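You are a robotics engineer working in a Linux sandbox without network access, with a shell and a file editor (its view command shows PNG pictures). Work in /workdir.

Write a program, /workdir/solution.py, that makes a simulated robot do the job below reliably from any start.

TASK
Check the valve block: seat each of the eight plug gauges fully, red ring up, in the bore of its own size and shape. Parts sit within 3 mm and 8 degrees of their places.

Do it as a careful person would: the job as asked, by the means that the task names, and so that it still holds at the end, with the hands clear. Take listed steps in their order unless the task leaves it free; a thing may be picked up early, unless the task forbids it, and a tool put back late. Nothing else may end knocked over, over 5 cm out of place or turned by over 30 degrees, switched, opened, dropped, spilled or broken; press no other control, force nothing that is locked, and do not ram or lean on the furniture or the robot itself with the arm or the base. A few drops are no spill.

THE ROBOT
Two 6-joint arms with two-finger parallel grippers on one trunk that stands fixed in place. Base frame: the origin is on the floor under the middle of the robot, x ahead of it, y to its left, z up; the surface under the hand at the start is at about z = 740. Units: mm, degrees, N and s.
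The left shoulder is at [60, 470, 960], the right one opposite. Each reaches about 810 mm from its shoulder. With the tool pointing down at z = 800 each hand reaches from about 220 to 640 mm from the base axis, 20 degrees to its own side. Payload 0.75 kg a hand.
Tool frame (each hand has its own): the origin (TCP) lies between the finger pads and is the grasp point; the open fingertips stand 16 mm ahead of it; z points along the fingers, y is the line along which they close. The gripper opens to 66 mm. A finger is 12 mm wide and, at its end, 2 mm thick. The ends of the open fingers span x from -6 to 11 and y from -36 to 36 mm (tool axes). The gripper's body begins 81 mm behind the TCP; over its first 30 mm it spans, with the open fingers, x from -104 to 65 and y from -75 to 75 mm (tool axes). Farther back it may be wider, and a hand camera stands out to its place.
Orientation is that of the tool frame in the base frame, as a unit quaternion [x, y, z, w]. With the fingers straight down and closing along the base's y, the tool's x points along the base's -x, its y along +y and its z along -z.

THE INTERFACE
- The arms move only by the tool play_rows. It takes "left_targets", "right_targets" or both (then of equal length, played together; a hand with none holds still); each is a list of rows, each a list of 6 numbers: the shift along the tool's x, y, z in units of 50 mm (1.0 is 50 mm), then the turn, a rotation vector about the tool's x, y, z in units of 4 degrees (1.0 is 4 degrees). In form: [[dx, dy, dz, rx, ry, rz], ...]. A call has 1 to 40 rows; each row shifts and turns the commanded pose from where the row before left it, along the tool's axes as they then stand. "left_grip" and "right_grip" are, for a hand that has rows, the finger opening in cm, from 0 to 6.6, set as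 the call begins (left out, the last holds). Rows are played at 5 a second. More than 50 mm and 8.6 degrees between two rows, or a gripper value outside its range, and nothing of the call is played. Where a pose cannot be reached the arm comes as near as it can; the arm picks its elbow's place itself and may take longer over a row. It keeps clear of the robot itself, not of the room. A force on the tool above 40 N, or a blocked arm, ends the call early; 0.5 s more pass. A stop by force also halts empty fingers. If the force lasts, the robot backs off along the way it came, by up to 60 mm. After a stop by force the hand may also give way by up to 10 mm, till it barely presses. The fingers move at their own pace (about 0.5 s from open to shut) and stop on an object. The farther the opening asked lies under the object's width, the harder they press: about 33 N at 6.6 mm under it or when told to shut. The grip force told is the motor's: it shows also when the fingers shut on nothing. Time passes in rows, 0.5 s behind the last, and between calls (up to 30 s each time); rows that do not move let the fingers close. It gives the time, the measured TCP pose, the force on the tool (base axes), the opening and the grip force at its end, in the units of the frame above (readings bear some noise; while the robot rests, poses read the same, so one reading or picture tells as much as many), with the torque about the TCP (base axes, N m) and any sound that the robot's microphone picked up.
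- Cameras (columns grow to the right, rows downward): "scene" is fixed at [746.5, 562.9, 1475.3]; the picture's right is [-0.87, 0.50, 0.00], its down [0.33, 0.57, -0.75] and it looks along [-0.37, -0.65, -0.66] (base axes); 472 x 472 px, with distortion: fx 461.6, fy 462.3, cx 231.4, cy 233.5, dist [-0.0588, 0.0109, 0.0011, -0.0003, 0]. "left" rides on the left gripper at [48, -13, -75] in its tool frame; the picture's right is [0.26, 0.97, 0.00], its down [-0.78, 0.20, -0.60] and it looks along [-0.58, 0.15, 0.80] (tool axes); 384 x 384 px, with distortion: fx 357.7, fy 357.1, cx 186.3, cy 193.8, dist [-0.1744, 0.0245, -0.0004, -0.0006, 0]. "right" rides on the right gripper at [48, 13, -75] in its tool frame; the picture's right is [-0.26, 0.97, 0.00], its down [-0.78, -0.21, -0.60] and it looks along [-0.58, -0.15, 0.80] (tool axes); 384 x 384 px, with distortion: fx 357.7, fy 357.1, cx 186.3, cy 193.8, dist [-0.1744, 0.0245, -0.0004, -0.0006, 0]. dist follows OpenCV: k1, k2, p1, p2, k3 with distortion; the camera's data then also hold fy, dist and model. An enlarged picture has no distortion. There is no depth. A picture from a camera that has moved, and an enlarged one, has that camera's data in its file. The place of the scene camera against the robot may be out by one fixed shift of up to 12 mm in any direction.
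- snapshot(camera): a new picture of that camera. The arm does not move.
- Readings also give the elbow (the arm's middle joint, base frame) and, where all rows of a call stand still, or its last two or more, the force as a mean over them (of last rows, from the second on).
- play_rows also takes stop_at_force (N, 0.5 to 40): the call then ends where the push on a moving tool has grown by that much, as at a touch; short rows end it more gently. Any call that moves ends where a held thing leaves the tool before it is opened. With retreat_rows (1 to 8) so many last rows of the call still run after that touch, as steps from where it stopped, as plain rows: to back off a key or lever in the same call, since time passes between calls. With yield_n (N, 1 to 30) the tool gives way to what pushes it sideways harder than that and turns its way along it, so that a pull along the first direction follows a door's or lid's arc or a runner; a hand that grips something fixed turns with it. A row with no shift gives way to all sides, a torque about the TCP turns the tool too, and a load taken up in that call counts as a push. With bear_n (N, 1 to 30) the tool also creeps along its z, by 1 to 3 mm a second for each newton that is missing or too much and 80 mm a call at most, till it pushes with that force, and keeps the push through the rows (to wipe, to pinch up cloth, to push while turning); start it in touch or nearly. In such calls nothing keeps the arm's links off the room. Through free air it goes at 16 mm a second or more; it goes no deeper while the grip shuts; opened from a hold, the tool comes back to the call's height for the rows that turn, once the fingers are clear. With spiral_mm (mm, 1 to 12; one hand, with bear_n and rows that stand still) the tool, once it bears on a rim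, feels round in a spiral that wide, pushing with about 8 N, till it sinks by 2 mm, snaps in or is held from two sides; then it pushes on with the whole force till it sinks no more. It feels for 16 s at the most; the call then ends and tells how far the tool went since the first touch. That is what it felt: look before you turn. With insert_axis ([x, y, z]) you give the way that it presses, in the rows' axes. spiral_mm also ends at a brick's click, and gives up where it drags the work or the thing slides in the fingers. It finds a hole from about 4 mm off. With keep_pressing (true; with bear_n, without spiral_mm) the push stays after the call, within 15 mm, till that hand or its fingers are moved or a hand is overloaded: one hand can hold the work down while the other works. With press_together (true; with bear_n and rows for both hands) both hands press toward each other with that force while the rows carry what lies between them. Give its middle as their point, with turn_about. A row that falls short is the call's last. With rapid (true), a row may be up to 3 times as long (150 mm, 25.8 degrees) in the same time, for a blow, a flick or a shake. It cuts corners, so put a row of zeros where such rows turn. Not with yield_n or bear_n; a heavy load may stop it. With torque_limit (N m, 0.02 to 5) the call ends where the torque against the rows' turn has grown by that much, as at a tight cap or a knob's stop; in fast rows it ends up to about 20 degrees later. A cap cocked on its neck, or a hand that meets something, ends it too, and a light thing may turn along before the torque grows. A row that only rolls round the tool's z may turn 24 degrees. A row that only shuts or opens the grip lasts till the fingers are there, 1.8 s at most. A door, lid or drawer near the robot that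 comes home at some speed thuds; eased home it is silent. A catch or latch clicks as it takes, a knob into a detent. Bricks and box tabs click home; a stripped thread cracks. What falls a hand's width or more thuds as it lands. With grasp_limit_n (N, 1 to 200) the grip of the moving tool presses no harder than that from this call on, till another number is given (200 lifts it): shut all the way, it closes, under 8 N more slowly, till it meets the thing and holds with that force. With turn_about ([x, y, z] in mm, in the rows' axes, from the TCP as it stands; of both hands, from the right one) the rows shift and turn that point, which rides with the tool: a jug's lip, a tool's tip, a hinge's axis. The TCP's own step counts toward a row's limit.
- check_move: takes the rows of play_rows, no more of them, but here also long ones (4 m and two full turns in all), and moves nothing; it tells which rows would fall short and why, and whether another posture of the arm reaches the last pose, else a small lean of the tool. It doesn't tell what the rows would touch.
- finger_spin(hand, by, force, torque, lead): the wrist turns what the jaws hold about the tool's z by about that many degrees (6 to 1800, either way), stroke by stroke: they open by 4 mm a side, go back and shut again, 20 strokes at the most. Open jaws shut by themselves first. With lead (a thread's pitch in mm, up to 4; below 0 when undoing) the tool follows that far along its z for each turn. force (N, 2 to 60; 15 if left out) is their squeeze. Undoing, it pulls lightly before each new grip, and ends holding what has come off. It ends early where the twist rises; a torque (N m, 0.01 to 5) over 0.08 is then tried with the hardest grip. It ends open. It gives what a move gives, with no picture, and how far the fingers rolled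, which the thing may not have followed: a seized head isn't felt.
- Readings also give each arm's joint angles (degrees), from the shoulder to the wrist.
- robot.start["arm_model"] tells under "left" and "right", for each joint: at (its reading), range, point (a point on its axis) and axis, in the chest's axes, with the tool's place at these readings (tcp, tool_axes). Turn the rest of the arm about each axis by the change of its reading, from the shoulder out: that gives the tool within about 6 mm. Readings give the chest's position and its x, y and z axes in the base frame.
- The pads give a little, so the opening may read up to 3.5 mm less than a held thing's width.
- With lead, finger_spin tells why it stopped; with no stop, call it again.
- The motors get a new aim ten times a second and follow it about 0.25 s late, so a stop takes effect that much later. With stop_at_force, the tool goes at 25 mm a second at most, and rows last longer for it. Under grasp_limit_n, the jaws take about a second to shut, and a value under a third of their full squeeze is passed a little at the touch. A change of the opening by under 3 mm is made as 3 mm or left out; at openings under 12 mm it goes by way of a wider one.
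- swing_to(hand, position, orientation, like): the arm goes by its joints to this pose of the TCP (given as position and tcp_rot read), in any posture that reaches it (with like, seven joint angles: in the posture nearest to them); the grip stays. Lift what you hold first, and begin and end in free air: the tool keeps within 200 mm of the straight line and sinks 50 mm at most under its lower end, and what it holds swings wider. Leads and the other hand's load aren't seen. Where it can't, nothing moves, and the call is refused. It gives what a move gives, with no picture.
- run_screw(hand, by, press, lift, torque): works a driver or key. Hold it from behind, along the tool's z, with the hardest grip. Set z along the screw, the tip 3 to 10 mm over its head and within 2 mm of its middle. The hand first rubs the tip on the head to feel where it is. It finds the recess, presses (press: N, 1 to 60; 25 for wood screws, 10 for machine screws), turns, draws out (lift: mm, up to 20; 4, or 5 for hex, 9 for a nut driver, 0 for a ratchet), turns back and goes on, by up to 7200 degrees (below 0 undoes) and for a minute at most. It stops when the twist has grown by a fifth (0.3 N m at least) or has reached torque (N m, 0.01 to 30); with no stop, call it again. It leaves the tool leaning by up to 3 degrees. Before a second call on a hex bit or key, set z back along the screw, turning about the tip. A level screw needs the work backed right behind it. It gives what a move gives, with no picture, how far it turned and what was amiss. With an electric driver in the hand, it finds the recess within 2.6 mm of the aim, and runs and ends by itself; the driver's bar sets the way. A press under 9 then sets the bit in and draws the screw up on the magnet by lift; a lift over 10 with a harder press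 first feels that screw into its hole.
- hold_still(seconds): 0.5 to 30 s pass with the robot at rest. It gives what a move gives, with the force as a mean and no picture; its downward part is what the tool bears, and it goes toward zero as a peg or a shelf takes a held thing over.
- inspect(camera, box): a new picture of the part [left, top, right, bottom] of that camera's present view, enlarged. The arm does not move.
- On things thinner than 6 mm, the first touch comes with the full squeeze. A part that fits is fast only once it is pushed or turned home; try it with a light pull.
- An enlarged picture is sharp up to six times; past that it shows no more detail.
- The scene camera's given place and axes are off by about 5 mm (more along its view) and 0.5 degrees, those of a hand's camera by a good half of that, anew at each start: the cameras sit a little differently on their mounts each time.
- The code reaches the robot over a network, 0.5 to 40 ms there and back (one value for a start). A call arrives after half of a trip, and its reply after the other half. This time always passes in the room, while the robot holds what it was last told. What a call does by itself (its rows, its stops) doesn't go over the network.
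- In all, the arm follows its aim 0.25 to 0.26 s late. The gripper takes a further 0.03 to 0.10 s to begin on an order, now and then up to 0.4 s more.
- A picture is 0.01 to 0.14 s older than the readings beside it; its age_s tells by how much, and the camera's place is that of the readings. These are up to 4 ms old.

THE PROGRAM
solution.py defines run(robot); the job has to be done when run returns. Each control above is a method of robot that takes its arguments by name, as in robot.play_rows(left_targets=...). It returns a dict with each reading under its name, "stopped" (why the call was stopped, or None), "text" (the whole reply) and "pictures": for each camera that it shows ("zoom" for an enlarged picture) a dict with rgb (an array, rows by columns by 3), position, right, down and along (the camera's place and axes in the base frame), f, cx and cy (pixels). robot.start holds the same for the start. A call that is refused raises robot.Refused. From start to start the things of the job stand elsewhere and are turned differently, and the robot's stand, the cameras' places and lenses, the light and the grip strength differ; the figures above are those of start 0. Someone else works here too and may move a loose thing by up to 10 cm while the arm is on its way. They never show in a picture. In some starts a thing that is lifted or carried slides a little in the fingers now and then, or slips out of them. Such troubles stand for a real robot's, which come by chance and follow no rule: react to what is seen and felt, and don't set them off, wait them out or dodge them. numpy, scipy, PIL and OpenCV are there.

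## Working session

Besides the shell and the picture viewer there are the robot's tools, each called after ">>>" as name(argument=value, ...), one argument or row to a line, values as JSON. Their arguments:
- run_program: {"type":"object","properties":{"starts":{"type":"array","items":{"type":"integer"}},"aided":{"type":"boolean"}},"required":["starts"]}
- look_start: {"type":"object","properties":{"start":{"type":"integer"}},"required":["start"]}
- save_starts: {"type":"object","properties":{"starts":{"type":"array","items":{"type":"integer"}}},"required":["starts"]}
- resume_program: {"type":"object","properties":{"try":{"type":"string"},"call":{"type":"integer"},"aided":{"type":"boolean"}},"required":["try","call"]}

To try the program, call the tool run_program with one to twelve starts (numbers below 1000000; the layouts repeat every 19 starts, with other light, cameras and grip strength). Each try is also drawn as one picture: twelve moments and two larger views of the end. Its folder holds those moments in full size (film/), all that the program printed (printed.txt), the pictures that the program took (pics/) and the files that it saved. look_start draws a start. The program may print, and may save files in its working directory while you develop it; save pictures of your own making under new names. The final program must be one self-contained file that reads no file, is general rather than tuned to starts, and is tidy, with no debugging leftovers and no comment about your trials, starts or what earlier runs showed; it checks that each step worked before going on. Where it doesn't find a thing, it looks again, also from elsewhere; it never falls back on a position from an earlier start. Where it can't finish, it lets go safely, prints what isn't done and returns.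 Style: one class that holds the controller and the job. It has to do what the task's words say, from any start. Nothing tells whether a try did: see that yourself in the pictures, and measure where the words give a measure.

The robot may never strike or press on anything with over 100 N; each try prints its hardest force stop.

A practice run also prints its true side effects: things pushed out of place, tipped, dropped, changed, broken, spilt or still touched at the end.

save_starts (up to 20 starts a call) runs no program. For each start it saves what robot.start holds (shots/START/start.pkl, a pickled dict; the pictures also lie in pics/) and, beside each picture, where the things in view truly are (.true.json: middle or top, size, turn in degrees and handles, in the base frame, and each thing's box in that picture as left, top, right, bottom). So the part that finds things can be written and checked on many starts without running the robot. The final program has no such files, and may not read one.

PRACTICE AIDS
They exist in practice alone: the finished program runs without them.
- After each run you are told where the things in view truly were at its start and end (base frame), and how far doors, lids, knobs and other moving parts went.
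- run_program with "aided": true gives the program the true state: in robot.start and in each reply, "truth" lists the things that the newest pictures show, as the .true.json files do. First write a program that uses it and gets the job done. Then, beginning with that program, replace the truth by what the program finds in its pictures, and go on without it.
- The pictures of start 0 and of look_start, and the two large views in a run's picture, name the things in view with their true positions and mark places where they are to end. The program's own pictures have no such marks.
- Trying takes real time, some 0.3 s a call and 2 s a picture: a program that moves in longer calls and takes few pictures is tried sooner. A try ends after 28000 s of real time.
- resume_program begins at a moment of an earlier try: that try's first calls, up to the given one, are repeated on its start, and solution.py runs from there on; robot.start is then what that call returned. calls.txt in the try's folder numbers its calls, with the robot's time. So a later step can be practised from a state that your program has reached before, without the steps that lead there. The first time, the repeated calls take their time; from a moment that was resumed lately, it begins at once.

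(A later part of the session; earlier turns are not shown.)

```bash
cd /workdir; ls src tmp; wc -l src/*; cat src/a_geom.py src/b_model.py
```

```text
src:
a_geom.py
b_model.py
c_vision.py
d_arm.py
d_plan.py
e_ctl.py
f_survey.py
g_plan.py
h_job.py

tmp:
an1.py
ba_block.py
base.py
c1.py
c2.py
cases.pkl
d2.py
d3.py
dev.py
exp1.py
exp2.py
exp3.py
exp4.py
exp5.py
f1.py
f2.py
f3.py
f4.py
g1.py
kin.py
l1.py
mk.sh
mont.py
p1.py
p1a.txt
p1b.txt
plot.py
poses.pkl
rect.py
s1.py
sc_a.png
sc_b.png
show.py
sum.py
tail.py
u.py
v0.py
z.png
z12.png
z15.png
z2.png
z3.png
   68 src/a_geom.py
  145 src/b_model.py
  261 src/c_vision.py
   69 src/d_arm.py
   87 src/d_plan.py
  179 src/e_ctl.py
  217 src/f_survey.py
   62 src/g_plan.py
  163 src/h_job.py
 1251 total
import numpy as np
import cv2
from types import SimpleNamespace as Record
from scipy.optimize import linear_sum_assignment
from scipy.spatial.transform import Rotation

# Poses are 4 x 4 matrices; lengths are in mm and angles in degrees.
UP = np.array([0.0, 0.0, 1.0])


def frame(R=np.eye(3), p=(0, 0, 0)):
    T = np.eye(4)
    T[:3, :3], T[:3, 3] = R, p
    return T


def inv(T):
    return frame(T[:3, :3].T, -T[:3, :3].T @ T[:3, 3])


def apply(T, points):
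    return np.asarray(points, float) @ T[:3, :3].T + T[:3, 3]


def exp(v):
    """The pose of a shift and a rotation vector."""
    return frame(cv2.Rodrigues(np.radians(np.array(v[3:], float)))[0], v[:3])


def log(T):
    return np.r_[T[:3, 3], Rotation.from_matrix(T[:3, :3]).as_rotvec(degrees=True)]


def shift(x, y, z):
    return frame(p=(x, y, z))


def rz(angle):
    c, s = np.cos(np.radians(angle)), np.sin(np.radians(angle))
    return np.array([[c, -s, 0], [s, c, 0], [0, 0, 1]])


def ry(angle):
    c, s = np.cos(np.radians(angle)), np.sin(np.radians(angle))
    return np.array([[c, 0, s], [0, 1, 0], [-s, 0, c]])


def wrap(angle, period=360):
    return (angle + period / 2) % period - period / 2


def unit(v):
    return v / (np.linalg.norm(v, axis=-1, keepdims=True) + 1e-12)


def heading(v):
    return np.degrees(np.arctan2(v[1], v[0]))


def between(a, b):
    return np.degrees(np.arccos(np.clip(unit(a) @ unit(b), -1, 1)))


def pointing(azimuth, lean):
    """Tool axes with the fingers down, leaning towards the azimuth; the camera is behind."""
    return rz(azimuth) @ ry(180 - lean)


# ---------------------------------------------------------------- shapes

STEEL, RED, GREEN, DARK = 0, 1, -1, 2
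# Each gauge: the turn after which its section repeats (0: round), and its bore in the block's top.
BORES = {
    "triangle": (120, (23, 69, 40)), "half round": (360, (23, 23, 145)),
    "medium round": (0, (23, -23, 0)), "square": (90, (23, -69, -15)),
    "large round": (0, (-23, 69, 0)), "flat": (180, (-23, 23, -35)),
    "small round": (0, (-23, -23, 0)), "hexagon": (60, (-23, -69, 20)),
}
RADIUS, LENGTH, BORE_DEPTH = 11.35, 82.0, 18.0
TABLE, BLOCK_TOP = 740.0, 766.0
WORK_MIDDLE, WORK_REACH = (480, 0), (370, 560)


def polygon(corners, inradius):
    turn = np.arange(corners) * 2 * np.pi / corners
    return np.c_[np.cos(turn), np.sin(turn)] * inradius / np.cos(np.pi / corners)


def rectangle(x0, x1, y0, y1):
    return np.array([[x1, y1], [x0, y1], [x0, y0], [x1, y0]], float)


def section(kind, grow=0.0):
    """The outline of a gauge's end, grown all round."""
    if kind == "flat":
        return rectangle(-10.5 - grow, 10.5 + grow, -4 - grow, 4 + grow)
    if kind == "half round":
        turn = np.linspace(-1, 1, 17) * (np.pi / 2 + np.arcsin(grow / (11 + grow)))
        return np.c_[np.cos(turn), np.sin(turn)] * (11 + grow) - [3, 0]
    corners, inradius = {"triangle": (3, 17 / 3), "square": (4, 7.5), "hexagon": (6, 8.5), "small round": (32, 5.5),
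                         "medium round": (32, 8), "large round": (32, 10.5)}[kind]
    return polygon(corners, inradius + grow)


def box(x, y, low, high):
    return np.array([[a, b, c] for a in (-x, x) for b in (-y, y) for c in (low, high)], float)


def level(outline, z):
    return np.c_[outline, np.full(len(outline), z)]


def along_edges(a, b, step):
    """Points spread along the edges from a to b, their directions and the edge of each."""
    count = np.maximum(1, np.round(np.linalg.norm(b - a, axis=1) / step)).astype(int)
    edge = np.repeat(np.arange(len(a)), count)
    part = np.concatenate([(np.arange(n) + 0.5) / n for n in count])
    return a[edge] + (b - a)[edge] * part[:, None], unit(b - a)[edge], edge


def solid(paint, *levels):
    """A convex body lofted through rising outlines, with its face planes and its edge points."""
    rings = np.array([level(*ring) for ring in levels])
    ahead = np.roll(rings, -1, 1)
    sides = unit(np.cross((ahead - rings)[:-1], rings[1:] - rings[:-1]))
    cap = np.tile(UP, (1, rings.shape[1], 1))
    bands = np.concatenate([-cap, sides, cap])
    a, b, face, other = (np.concatenate(pair).reshape(-1, 3) for pair in (
        (rings, rings[:-1]), (ahead, rings[1:]), (bands[:-1], sides), (bands[1:], np.roll(sides, 1, 1))))
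    points, directions, edge = along_edges(a, b, 1.8)
    normals = np.vstack([sides.reshape(-1, 3), -UP, UP])
    offsets = (normals * np.vstack([rings[:-1].reshape(-1, 3), rings[0, 0], rings[-1, 0]])).sum(1)
    middle = rings.mean((0, 1))
    return Record(paint=paint, normals=normals, offsets=offsets, points=points, directions=directions,
                  faces=np.stack([face[edge], other[edge]]), middle=middle,
                  radius=np.linalg.norm(rings - middle, axis=2).max())


def gauge_solids(kind):
    """A gauge about its axis, from the tip of its long end up; with no kind, its handle alone."""
    neck, handle = polygon(32, 3.8), polygon(32, RADIUS)
    parts = [solid(GREEN, (neck, 26), (handle, 30), (handle, 66)), solid(RED, (handle, 66), (handle, 71), (neck, 74))]
    if kind:
        end = section(kind)
        parts += [solid(STEEL, (end, 74), (end, LENGTH - 0.5), (section(kind, -0.5), LENGTH)),
                  solid(STEEL, (section(kind, -0.8), 0), (end, 0.8), (end, 26))]
    return parts


GAUGE = {kind: gauge_solids(kind) for kind in [None, *BORES]}


def first_hit(bodies, rays):
    """Depth and paint of what each ray from the camera meets first among (solid, pose) pairs."""
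    depth, paint = np.full(len(rays), np.inf), np.full(len(rays), STEEL)
    way = unit(rays)
    for body, pose in bodies:
        near = np.flatnonzero(np.linalg.norm(np.cross(way, apply(pose, body.middle)), axis=1) < body.radius)
        normals = body.normals @ pose[:3, :3].T
        slope = rays[near] @ normals.T
        reach = (body.offsets + normals @ pose[:3, 3]) / np.where(slope == 0, 1e-9, slope)
        enter, leave = np.where(slope < 0, reach, 0).max(1), np.where(slope < 0, np.inf, reach).min(1)
        hit = (enter < leave) & (enter < depth[near])
        depth[near[hit]], paint[near[hit]] = enter[hit], body.paint
    return depth, paint


def solid_edges(solids, pose):
    """Points and directions on the outlines and creases that face the camera."""
    eye, points, directions = inv(pose)[:3, 3], [], []
    for body in solids:
        front = ((eye - body.points) * body.faces).sum(2) > 0
        sharp = (body.faces[0] * body.faces[1]).sum(1) < 0.9
        keep = (front[0] != front[1]) | (front[0] & sharp)
        points.append(body.points[keep])
        directions.append(body.directions[keep])
    return np.vstack(points), np.vstack(directions)


TIP_X = 3.5


def finger_solids(gap, length=70, paint=DARK):
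    """The two wedge-shaped fingers in the tool's frame, from their tips back."""
    def cut(side, back):
        inner, outer = gap / 2 + 0.087 * back, gap / 2 + 1.9 + min(0.45 * back, 15 + 0.15 * back)
        return rectangle(TIP_X - 5 - 0.33 * back, TIP_X + 5 + 0.2 * back, *sorted([side * inner, side * outer])), 16 - back
    return [solid(paint, *[cut(side, back) for back in sorted({length, min(length, 50), 0}, reverse=True)]) for side in (1, -1)]


def block_solids():
    """The block about the middle of its top, and the chamfered mouths of its bores; they hide nothing."""
    parts = [solid(STEEL, (rectangle(-46, 46, -92, 92), -26), (rectangle(-46, 46, -92, 92), -0.8),
                   (rectangle(-45.2, 45.2, -91.2, 91.2), 0))]
    for kind, (_, (x, y, turn)) in BORES.items():
        wall, mouth = (section(kind, grow) @ rz(turn)[:2, :2].T + [x, y] for grow in (0.25, 1.25))
        bore = solid(STEEL, (wall, -5), (wall, -1), (mouth, 0))
        bore.faces[bore.faces[..., 2] < 0.99] *= -1
        parts.append(bore)
    for part, keep in zip(parts, [np.s_[::3]] + [part.points[:, 2] > -1.1 for part in parts[1:]]):
        part.points, part.directions, part.faces, part.radius = part.points[keep], part.directions[keep], part.faces[:, keep], 0
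    return parts


def bore_pose(kind):
    """The mouth of a bore in the block's frame."""
    x, y, turn = BORES[kind][1]
    return frame(rz(turn), [x, y, 0])


BLOCK = block_solids()
```

```bash
cd /workdir; cat src/c_vision.py src/d_arm.py src/d_plan.py
```

```text
# ---------------------------------------------------------------- pictures

def prepare(picture):
    """An undistorted picture as brightness and tint (red above zero, green below), with its lens."""
    rgb = picture["rgb"].astype(np.float32)
    tint = rgb[..., 0] - 2 * rgb[..., 1] + rgb[..., 2]
    return Record(rgb=rgb, f=picture["f"], centre=np.array([picture["cx"], picture["cy"]]),
                  grey=cv2.GaussianBlur(rgb.mean(2), (0, 0), 0.8), tint=cv2.GaussianBlur(tint, (0, 0), 1.0))


def project(view, points):
    return points[..., :2] / np.maximum(points[..., 2:], 1) * view.f + view.centre


def sample(image, pixels):
    grid = pixels.reshape(len(pixels), -1, 2).astype(np.float32)
    values = cv2.remap(image, grid, None, cv2.INTER_LINEAR, borderMode=cv2.BORDER_CONSTANT, borderValue=(np.nan,) * 3)
    return values.reshape(pixels.shape[:-1] + image.shape[2:])


def visible_edges(points, directions, pose, bodies, margin):
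    """The edge points that no body hides, their normals in the picture and the change of tint across them."""
    seen = apply(pose, points)
    keep = (seen[:, 2] > 15) & (first_hit(bodies, seen / seen[:, 2:])[0] > seen[:, 2] - 0.3)
    points, seen, way = points[keep], seen[keep], directions[keep] @ pose[:3, :3].T
    rays = seen / seen[:, 2:]
    tangent = unit(way[:, :2] - rays[:, :2] * way[:, 2:])
    normal = np.c_[-tangent[:, 1], tangent[:, 0], np.zeros(len(rays))]
    across = np.array([-0.25, 0.25, -margin, margin])[:, None, None] * normal / seen[:, 2:]
    depth, paint = (a.reshape(4, -1) for a in first_hit(bodies, (rays + across).reshape(-1, 3)))
    keep = ~((paint == DARK) & (depth < seen[:, 2] - 1)).any(0)
    tint = np.where(paint == DARK, 0, paint)
    keep &= (tint[0] != tint[1]) | (tint[0] == 0)
    return Record(points=points[keep], seen=seen[keep], normal=normal[keep, :2], change=np.sign(tint[1] - tint[0])[keep],
                  tangent=tangent[keep])


def find_edges(view, edges, reach):
    """For each edge point, the offset in mm of the likeliest step in the picture; nan where there is none."""
    scale = view.f / edges.seen[:, 2]
    pitch = np.maximum(0.5, reach * scale / 16)
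    steps = np.arange(-18, 19)
    pixels = project(view, edges.seen)[:, None] + edges.normal[:, None] * (steps * pitch[:, None])[..., None]
    spread = edges.tangent[:, None] * (0.4 * scale)[:, None, None]
    grey, tint = (sum(sample(image, pixels + k * spread) for k in (-1, 0, 1)) / 3 for image in (view.grey, view.tint))
    inside = ~np.isnan(grey).any(1)
    coloured = (edges.change != 0)[:, None]
    profile = np.nan_to_num(np.where(coloured, tint * edges.change[:, None] / 3, grey))
    slope = profile[:, 3:] - profile[:, :-3]
    slope = np.where(coloured, slope, np.abs(slope))
    offset = (steps[1:-2] + 0.5) * (pitch / scale)[:, None]
    peak = (slope[:, 1:-1] >= slope[:, 2:]) & (slope[:, 1:-1] > slope[:, :-2]) & (slope[:, 1:-1] > 2.5)
    merit = peak * np.sqrt(np.abs(slope[:, 1:-1])) * np.exp(-(offset[:, 1:-1] / reach) ** 2)
    row, best = np.arange(len(scale)), merit.argmax(1) + 1
    a, b, c = (slope[row, best + k] for k in (-1, 0, 1))
    found = offset[row, best] + 0.5 * (a - c) / np.minimum(a - 2 * b + c, -1e-6) * pitch / scale
    return np.where(inside & (merit.max(1) > 0) & (np.abs(found) < 1.5 * reach), found, np.nan), inside


def fit(views, shape, pose, others, spread, reaches):
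    """Refine the pose of a shape before the camera until its edges lie on those in the views.

    The shape is a list of solids, or edge points with their directions; others are the bodies
    that may hide it, and spread is how far the given pose may be off (shifts, then turns).
    """
    start, prior = pose, np.diag(1 / np.square(np.array(spread, float)))
    for reach in reaches:
        if isinstance(shape, list):
            edges = visible_edges(*solid_edges(shape, pose), pose, others + [(body, pose) for body in shape], 1 + reach / 2)
        else:
            edges = visible_edges(*shape, pose, others, 1.5 + reach / 2)
        if len(edges.points) < 10:
            return Record(pose=pose, information=np.zeros((6, 6)), count=0, share=0.0, coloured=0.0)
        found, inside = np.full(len(edges.points), np.nan), np.zeros(len(edges.points), bool)
        for view in sorted(views, key=lambda view: view.f):
            offsets, within = find_edges(view, edges, reach)
            found[within], inside = offsets[within], inside | within
        gradient = np.c_[edges.normal, -(edges.normal * edges.seen[:, :2]).sum(1) / edges.seen[:, 2]] @ pose[:3, :3]
        jacobian = np.c_[gradient, np.radians(np.cross(edges.points, gradient))]
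        usable, offsets = ~np.isnan(found), np.nan_to_num(found)
        trust = usable * np.where(edges.change != 0, 1.0, 0.5) / 0.3 ** 2
        drift, step = -log(inv(pose) @ start), np.zeros(6)
        for _ in range(5):
            weight = trust / (1 + ((offsets - jacobian @ step) / (0.35 * reach)) ** 2)
            information = jacobian.T @ (jacobian * weight[:, None])
            step = np.linalg.solve(information + prior, jacobian.T @ (weight * offsets) - prior @ drift)
        pose = pose @ exp(step)
    match = usable * np.exp(-((offsets - jacobian @ step) / 0.3) ** 2)
    tinted = inside & (edges.change != 0)
    return Record(pose=pose, information=information, count=inside.sum(), share=match.sum() / max(1, inside.sum()),
                  coloured=match[tinted].sum() / max(1, tinted.sum()))


def likely_ends(view, pose, others):
    """For each kind, the turn about the axis at which its short end best explains what shows of the red top."""
    red = GAUGE[None][1]
    grid = np.mgrid[-11:11.1:0.6, -11:11.1:0.6].reshape(2, -1).T
    radius = np.linalg.norm(grid, axis=1)
    points = np.c_[grid, np.interp(radius, [3.8, RADIUS], [74, 71])][radius < RADIUS - 0.5]
    seen = apply(pose, points)
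    rgb = sample(view.rgb, project(view, seen))
    keep = (first_hit(others + [(red, pose)], seen / seen[:, 2:])[0] > seen[:, 2] - 0.5) & ~np.isnan(rgb[:, 0])
    points, rgb = points[keep], rgb[keep]
    redness = np.clip((rgb[:, 0] - rgb[:, 1:].max(1)) / (rgb[:, 0] + 10) * 8 - 2, -1, 1)
    rays = inv(pose)[:3, 3] - points
    rise = np.linspace(74, LENGTH, 7)[:, None] - points[:, 2]
    passes = points[:, :2] + rays[:, :2] * (rise / rays[:, 2])[..., None]
    radius, angle = np.linalg.norm(passes, axis=2), np.round(np.degrees(np.arctan2(passes[..., 1], passes[..., 0]))).astype(int)
    ways = np.array([rz(a)[:2, 0] for a in range(360)])
    result = {}
    for kind, (period, _) in BORES.items():
        end = GAUGE[kind][2]
        walls = np.abs(end.normals[:, 2]) < 0.1
        extent = 1 / (ways @ end.normals[walls, :2].T / end.offsets[walls]).max(1)
        turns = np.arange(0, max(period, 1), 3)
        hidden = (radius < extent[(angle - turns[:, None, None]) % 360]).any(1)
        score = (1 - 2 * hidden) @ redness / max(1, len(redness))
        result[kind] = (score.max(), turns[score.argmax()])
    return result


def find_fingers(view, pose, gap):
    """The tool's pose before its own camera, from the dark outline of the fingers."""
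    fingers = finger_solids(gap, 35, STEEL)
    points, directions = solid_edges(fingers, pose)
    keep = points[:, 2] > -17
    edges = visible_edges(points[keep], directions[keep], pose, [(body, pose) for body in fingers], 1)
    across = np.c_[edges.normal, np.zeros(len(edges.seen))]
    ahead, behind = (np.isfinite(first_hit([(body, pose) for body in fingers], edges.seen + s * across)[0]) for s in (0.5, -0.5))
    outline = ahead != behind
    outward = (across * np.where(behind, 1.3, -1.3)[:, None])[outline]
    shifts = np.mgrid[-12:13:1.5, -12:13:1.5, -15:16:3].reshape(3, -1).T
    seen, light = edges.seen[outline] + shifts[:, None], np.log(view.grey + 8)
    contrast = sample(light, project(view, seen + outward)) - sample(light, project(view, seen - outward))
    start = shift(*shifts[np.clip(np.nan_to_num(contrast), -0.4, 0.4).sum(1).argmax()]) @ pose
    rim = edges.points[outline]
    way = directions[[np.abs(points - point).sum(1).argmin() for point in rim]]
    return fit([view], (rim, way), start, [], [5, 5, 5, 0.2, 0.2, 0.2], (2.5, 1.5, 1, 0.7))


def colours(view):
    """Per pixel: 1 where it is the red of a gauge, -1 where it is its green, else 0."""
    r, g, b = cv2.split(cv2.GaussianBlur(view.rgb, (0, 0), 1.0))
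    return ((r > 1.55 * g + 4) & (r > 1.55 * b + 4)).astype(np.float32) - ((g > 1.2 * r + 3) & (g > 1.1 * b + 3))


def painted(view, bodies, step):
    """The colours that the bodies would show on a grid of pixels, and where a finger is in front."""
    columns, rows = np.meshgrid(*[np.arange(0, len(view.grey), step)] * 2)
    rays = np.c_[(np.c_[columns.ravel(), rows.ravel()] - view.centre) / view.f, np.ones(rows.size)]
    paint = first_hit(bodies, rays)[1].reshape(rows.shape)
    return np.where(paint == DARK, 0, paint).astype(np.float32), paint == DARK


def match_colours(view, pose, others, reach):
    """Shift a gauge across the view, by up to reach, to where its colours agree best with the picture."""
    depth = apply(pose, [0, 0, 55])[2]
    step = max(1, int(view.f / depth))
    model = painted(view, [(body, pose) for body in GAUGE[None]], step)[0]
    seen, known = colours(view)[::step, ::step], painted(view, others, step)
    free = ~known[1] & (known[0] == 0)
    if not model.any():
        return pose
    span = int(reach * view.f / depth / step) + 1
    score = sum(cv2.matchTemplate(np.pad(np.where(free, (seen == paint) - 0.3, 0).astype(np.float32), span),
                                  (model == paint).astype(np.float32), cv2.TM_CCORR) for paint in (RED, GREEN))
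    row, column = np.array(np.unravel_index(score.argmax(), score.shape)) - span
    return shift(column * step * depth / view.f, row * step * depth / view.f, 0) @ pose


def on_level(view, camera, pixels, height):
    """Where the rays through these pixels meet a level plane."""
    rays = np.c_[(pixels - view.centre) / view.f, np.ones(len(pixels))] @ camera[:3, :3].T
    return camera[:3, 3] + rays * ((height - camera[2, 3]) / np.minimum(rays[:, 2], -1e-3))[:, None]


def stray_colours(view, camera, known, margin):
    """The gauge colours in the working area that the known bodies, widened by a margin in mm, do not account for."""
    colour, size = colours(view), len(view.grey)
    rows, columns = np.nonzero(colour)
    places = on_level(view, camera, np.c_[columns, rows], BLOCK_TOP)
    outside = (np.abs(places[:, :2] - WORK_MIDDLE) > WORK_REACH).any(1)
    colour[rows[outside], columns[outside]] = 0
    width = int(margin * view.f / (camera[2, 3] - TABLE) * 0.75) * 2 + 1
    covered = cv2.resize(np.abs(painted(view, known, 2)[0]), (size, size), interpolation=cv2.INTER_NEAREST)
    return colour * (cv2.dilate(covered, np.ones((width, width))) == 0)


def green_patches(view, camera, colour):
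    """The places of the coloured patches that have some green and are big enough for a part of a gauge, the biggest first."""
    count, labels, _, middles = cv2.connectedComponentsWithStats(cv2.dilate((colour != 0).astype(np.uint8), np.ones((3, 3))))
    places = on_level(view, camera, middles[1:], BLOCK_TOP)
    pixel = (np.linalg.norm(places - camera[:3, 3], axis=1) / view.f) ** 2
    green, red = (np.bincount(labels[colour == paint], minlength=count)[1:] * pixel for paint in (GREEN, RED))
    return [places[index] for index in np.argsort(-green) if green[index] > 25 and green[index] + red[index] > 110]


def guess_gauge(view, camera, colour, tilts):
    """Among gauges on the table at these tilts, the pose that best covers the colours, and its score."""
    rows, columns = np.nonzero(colour == GREEN)
    seeds = np.c_[columns, rows][::len(rows) // 500 + 1]
    pattern = [(z, turn, RADIUS, GREEN / 25) for z in (34, 41, 48, 55, 62) for turn in (-60, -28, 0, 28, 60)]
    pattern += [(68.5, turn, RADIUS, RED / 10) for turn in (-50, -25, 0, 25, 50)]
    pattern += [(z, turn, 15, 1 / 20) for z in (35, 48, 61) for turn in (-90, 90)] + [(20, 0, 0, 1 / 20), (74, 0, RADIUS, 1 / 20)]
    height, turn, radius, weight = np.array(pattern).T[..., None]
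    wanted = np.arange(len(pattern)) < 30
    best = (0.0, None)
    for axes in (rz(azimuth) @ ry(tilt) for tilt in tilts for azimuth in range(0, 360 if tilt else 1, 12)) if len(seeds) else ():
        axis = axes[:, 2]
        middles = on_level(view, camera, seeds, TABLE + 48 * axis[2] + RADIUS * (1 - axis[2]))[:, None]
        side = unit(np.cross(axis, camera[:3, 3] - middles))
        outward = np.cos(np.radians(turn)) * np.cross(side, axis) + np.sin(np.radians(turn)) * side
        seen = np.nan_to_num(sample(colour, project(view, apply(inv(camera), middles + (height - 48) * axis + radius * outward))))
        score = (np.where(wanted, seen, np.minimum(seen, 0)) @ weight)[:, 0] + 0.08 * (axis[2] == 1)
        if score.max() > best[0]:
            best = (score.max(), frame(axes, middles[score.argmax(), 0] - 48 * axis))
    return best


def match_block(view, pose, reach, turns, heights, filled=()):
    """Slide and turn the block in its plane to where its open bores lie on dark holes and its filled ones under handles."""
    rims = [(part, part.points[:, 2] == 0) for part, kind in zip(BLOCK[1:], BORES) if kind not in filled]
    points = np.vstack([np.empty((0, 3))] + [part.points[top] for part, top in rims])
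    inward = np.vstack([np.empty((0, 2))] + [unit(part.faces[0][top, :2]) for part, top in rims])
    handles = np.vstack([np.empty((0, 2))] + [polygon(16, 7) + BORES[kind][1][:2] for kind in filled])
    half, pitch = int(reach / 1.5) + 64, 1.5
    grid = np.stack(np.meshgrid(*[np.arange(-half, half + 1) * pitch] * 2, [0.0]), -1)[:, :, 0]
    best = (-np.inf, pose)
    for height in heights:
        flat = sample(np.log(view.grey + 10), project(view, apply(pose, grid + height * UP)))
        slopes = np.nan_to_num([cv2.Sobel(cv2.GaussianBlur(flat, (0, 0), 0.9), cv2.CV_32F, *way) / 8 for way in ((1, 0), (0, 1))])
        slopes /= np.hypot(*slopes) + 0.02
        tinted = np.nan_to_num(sample(np.abs(colours(view)), project(view, apply(pose, grid + (height + 35) * UP))))
        for turn in turns:
            plane, score = rz(turn)[:2, :2].T, 0
            for image, places, weights in zip([*slopes, tinted], [points[:, :2]] * 2 + [handles], [*(-inward @ plane).T, 1.5]):
                template, spots = np.zeros((129, 129), np.float32), np.round(places @ plane / pitch).astype(int) + 64
                np.add.at(template, (spots[:, 1], spots[:, 0]), weights)
                score = score + cv2.matchTemplate(image, template, cv2.TM_CCORR)
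            if score.max() > best[0]:
                row, column = np.array(np.unravel_index(score.argmax(), score.shape)) - half + 64
                best = (score.max(), pose @ frame(rz(turn), [column * pitch, row * pitch, height]))
    return best[1]


def bare_spots(view, camera, block):
    """Places round the block where the table shows plain for some way all round."""
    grid = block[:3, 3] + np.stack(np.meshgrid(*[np.arange(-240, 241, 3.0)] * 2, [TABLE - BLOCK_TOP]), -1)[:, :, 0]
    light = np.nan_to_num(sample(np.log(cv2.GaussianBlur(view.rgb, (0, 0), 0.8) + 20), project(view, apply(inv(camera), grid))))
    smooth = (cv2.morphologyEx(light, cv2.MORPH_GRADIENT, np.ones((3, 3))).max(2) < 0.09) & (light[..., 0] > 0)
    labels = cv2.connectedComponents(smooth.astype(np.uint8), connectivity=4)[1]
    table = labels == np.bincount(labels[30:-30, 30:-30][smooth[30:-30, 30:-30]], minlength=1).argmax()
    space = cv2.distanceTransform(np.pad(table & smooth, 1).astype(np.uint8), cv2.DIST_L2, 5)[1:-1, 1:-1] * 3
    merit, spots = np.minimum(space, 40) - np.linalg.norm(grid[..., :2] - [block[0, 3] - 100, 0], axis=2) / 40, []
    merit[space < 24] = -np.inf
    while np.isfinite(merit.max()) and len(spots) < 12:
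        spots.append(grid.reshape(-1, 3)[merit.argmax()])
        merit[np.linalg.norm(grid - spots[-1], axis=2) < 55] = -np.inf
    return spots


# ---------------------------------------------------------------- arms

JOINTS = [0, 1, 3, 4, 5, 6]


def forward(arm, q):
    """The tool's pose at these joint angles."""
    forearm = rz(q[0]) @ ry(q[1] + q[2])
    R = forearm @ rz(q[3]) @ ry(q[4]) @ rz(q[5])
    return frame(R, arm.shoulder + arm.links @ [(rz(q[0]) @ ry(q[1] + arm.crook))[:, 2], forearm[:, 2], R[:, 2]])


def inverse(arm, poses, roll=0.0):
    """Joint angles for tool poses, with the forearm's roll nearest to roll, and the wrist's distance from the shoulder."""
    upper, lower, hand = arm.links
    wrist = poses[..., :3, 3] - hand * poses[..., :3, 2] - arm.shoulder
    stretch = np.linalg.norm(wrist, axis=-1)
    turn, fall = np.arctan2(wrist[..., 1], wrist[..., 0]), np.arccos(wrist[..., 2] / stretch)
    lift, drop = (np.arccos(np.clip((a * a + stretch ** 2 - b * b) / (2 * a * stretch), -1, 1))
                  for a, b in ((upper, lower), (lower, upper)))
    forearm = Rotation.from_euler("ZY", np.stack([turn, fall + drop], -1).reshape(-1, 2)).as_matrix()
    M = (forearm.transpose(0, 2, 1) @ poses[..., :3, :3].reshape(-1, 3, 3)).reshape(poses.shape[:-2] + (3, 3))
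    q = np.degrees(np.stack([turn, fall - lift, lift + drop, np.arctan2(M[..., 1, 2], M[..., 0, 2]),
                             np.arccos(np.clip(M[..., 2, 2], -1, 1)), np.arctan2(M[..., 2, 1], -M[..., 2, 0])], -1))
    q += [0, -arm.crook, arm.crook, 0, 0, 0]
    flipped = wrap(q * [1, 1, 1, 1, -1, 1] + [0, 0, 0, 180, 0, 180])
    return np.where(np.abs(wrap(q[..., 3:4] - roll)) > 90, flipped, q), stretch


def droop(arm, q):
    """How far the arm's weight pulls each joint past its command."""
    upper, lower = np.sin(np.radians([q[1] + arm.crook, q[1] + q[2]]))
    hand = forward(arm, q)[:3, 2] @ rz(q[0])[:, 0]
    return np.array([0, 0.88 * upper + 0.65 * lower + 0.12 * hand, 0.55 * lower + 0.13 * hand, 0, 0.3 * hand, 0])


def stiction(arm, q):
    """How far each motor's aim has to lead before the joint gives up its friction."""
    return np.array([0.23, 0.13 + 0.52 * abs(droop(arm, q)[1]), 0.43, 0.11, 0.13, 0.26])


def new_arm(name, start):
    """An arm's geometry from the robot's own model, with what is yet to be learnt about its errors."""
    model = start["arm_model"][name]
    chest = frame(np.array(start["chest axes"]).T, start["chest position"])
    joints = np.array([model["point"][1], model["point"][3], model["point"][5], model["tcp"]])
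    side = 1 if name == "right" else -1
    return Record(name=name, side=side, signs=np.array([side, 1, 1, side, 1, side]), shoulder=apply(chest, joints[0]),
                  links=np.linalg.norm(np.diff(joints, axis=0), axis=1),
                  crook=between(joints[1] - joints[0], UP) - model["at"][1], limits=np.array(model["range"])[JOINTS].T,
                  errors=np.zeros(9), doubt=np.diag([1.5, 1.5, 1.5, 2, 2, 2.5, 10, 10, 4]) ** 2.0,
                  q=None, aim=None, gap=None, looked_from=None, eye=None, held=None, grip=None, located=False, parked=False)


def true_pose(arm, q, errors):
    """The tool's pose in the map, given the errors of the six joints' readings and of the arm's stand."""
    return shift(*errors[6:]) @ forward(arm, q + errors[:6])


def joints_for(arm, pose, roll=0.0):
    """The readings at which the tool truly has this pose."""
    return inverse(arm, shift(*-arm.errors[6:]) @ pose, roll)[0] - arm.errors[:6]


def lens_pose(picture):
    left, _, right = np.linalg.svd(np.array([picture["right"], picture["down"], picture["along"]]).T)
    return frame(left @ right, picture["position"])


# ---------------------------------------------------------------- grasps

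LEANS = np.array([-60, -50, 0, 5, 10, 15, 20, 25, 30, 37, 45, 52, 58, 65, 72])
TURNS = np.array([frame(rz(turn)) for turn in range(0, 360, 5)])
OPEN_GAP, RELEASE_GAP = 44.0, 31.0
CLEAR = TABLE + LENGTH + 22
DETOUR = 8.0


def spun(hands):
    """Tool poses in a gauge's frame, each turned round its axis in steps of five degrees."""
    return TURNS @ np.array(hands)[:, None]


def grasps(height):
    """All tool poses in a gauge's frame that pinch its handle at this height."""
    return spun([frame(pointing(0, lean), height * UP) @ shift(-TIP_X, 0, -9) for lean in LEANS])


HIGH_GRASPS, MIDDLE_GRASPS = grasps(61), grasps(50)


def hand_points(gap):
    """Points on the outside of the fingers, and on the gripper's body, camera and wrist, in the tool's frame."""
    fingers = [[TIP_X + x * (5 + (0.2 if x > 0 else 0.33) * back), y * (gap / 2 + 1.9 + min(0.45 * back, 15 + 0.15 * back)), 16 - back]
               for back in (0, 8, 16, 24, 32, 45, 60, 78) for x in (-1, 0, 1) for y in (-1, 1)]
    body = [[x, y, -81] for x in np.linspace(-104, 65, 7) for y in np.linspace(-75, 75, 6)]
    lens = [[x, y, z] for x, z in ((39, -64), (71, -64), (71, -96)) for y in (-29, 0, 29)]
    wrist = [[*corner, z] for corner in polygon(8, 42) for z in (-130, -165, -200, -235)]
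    return np.array(fingers), np.array(body + lens + wrist)


def excess(value, limit, scale):
    return (np.maximum(value - limit, 0) / scale) ** 2


def strain(arm, tools):
    """How awkward tool poses are for the arm, infinite beyond its reach, and the joint angles."""
    q, stretch = inverse(arm, shift(*-arm.errors[6:]) @ tools)
    slack = (np.minimum(q - arm.limits[0], arm.limits[1] - q) / [8, 2.5, 8, 8, 8, 8]).min(-1)
    cost = excess(stretch, 540, 25) + excess(-slack, -3, 1.2) + (q[..., 3] / 45) ** 2
    return np.where((stretch < 592) & (slack > 0), cost, np.inf), q


def room(points, posts):
    """The least distance from each set of points to upright posts (x, y, top, radius)."""
    least = np.full(len(points), np.inf)
    for x, y, top, radius in posts:
        beside = np.hypot(points[..., 0] - x, points[..., 1] - y) - radius
        least = np.minimum(least, np.maximum(beside, points[..., 2] - top + RADIUS - radius).min(-1))
    return least


def effort(arm, tools, gap, posts, watched=None):
    """The cost of lowering the tool to these poses among the posts, with a clear sight of the watched point."""
    flat = tools.reshape(-1, 4, 4)
    (low, high), q = strain(arm, np.stack([flat, shift(0, 0, 105) @ flat]))
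    cost = np.maximum(low, high) + excess(np.abs(q[0, :, 3] - q[1, :, 3]), 15, 10)
    able = np.isfinite(cost)
    fingers, body, lens = (points @ flat[able, :3, :3].transpose(0, 2, 1) + flat[able, None, :3, 3]
                           for points in (*hand_points(gap), arm.eye[None, :3, 3]))
    space = np.minimum(room(fingers, posts), room(body, posts) - 4)
    floor, tips = body[..., 2].min(1) - TABLE, fingers[:, :6, 2]
    cost[able] += excess(-space, -10, 4) + excess(-floor, -40, 10) + excess(np.ptp(tips.reshape(-1, 3, 2).mean(1), axis=1), 2, 2)
    cost[able] += np.where((space > 0) & (floor > 10), 0, np.inf)
    if watched is not None:
        sight = watched + (lens + 25 * UP - watched) * np.linspace(0.15, 0.6, 6)[:, None]
        cost[able] += np.clip(1 - room(sight, posts) / 10, 0, 1.5) * 1.5
    return cost.reshape(tools.shape[:-2])


def best_turn(cost, period, extra=np.zeros(72)):
    """For each grasp, the least cost among the turns of the gauge that a period allows, and that turn's pose."""
    steps = np.arange(0, 72, period // 5 or 1)
    costs = np.array([np.roll(cost, -step, -1) + extra[step] for step in steps])
    return costs.min(0), TURNS[steps[costs.argmin(0)]]


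def leaning(hands):
    """The angle between the fingers and the gauge's axis, below zero where the camera is on the upper side."""
    return np.degrees(np.arctan2(-hands[..., 2, 0], -hands[..., 2, 2]))


def upright(pose):
    return pose[2, 2] > np.cos(np.radians(8))
```

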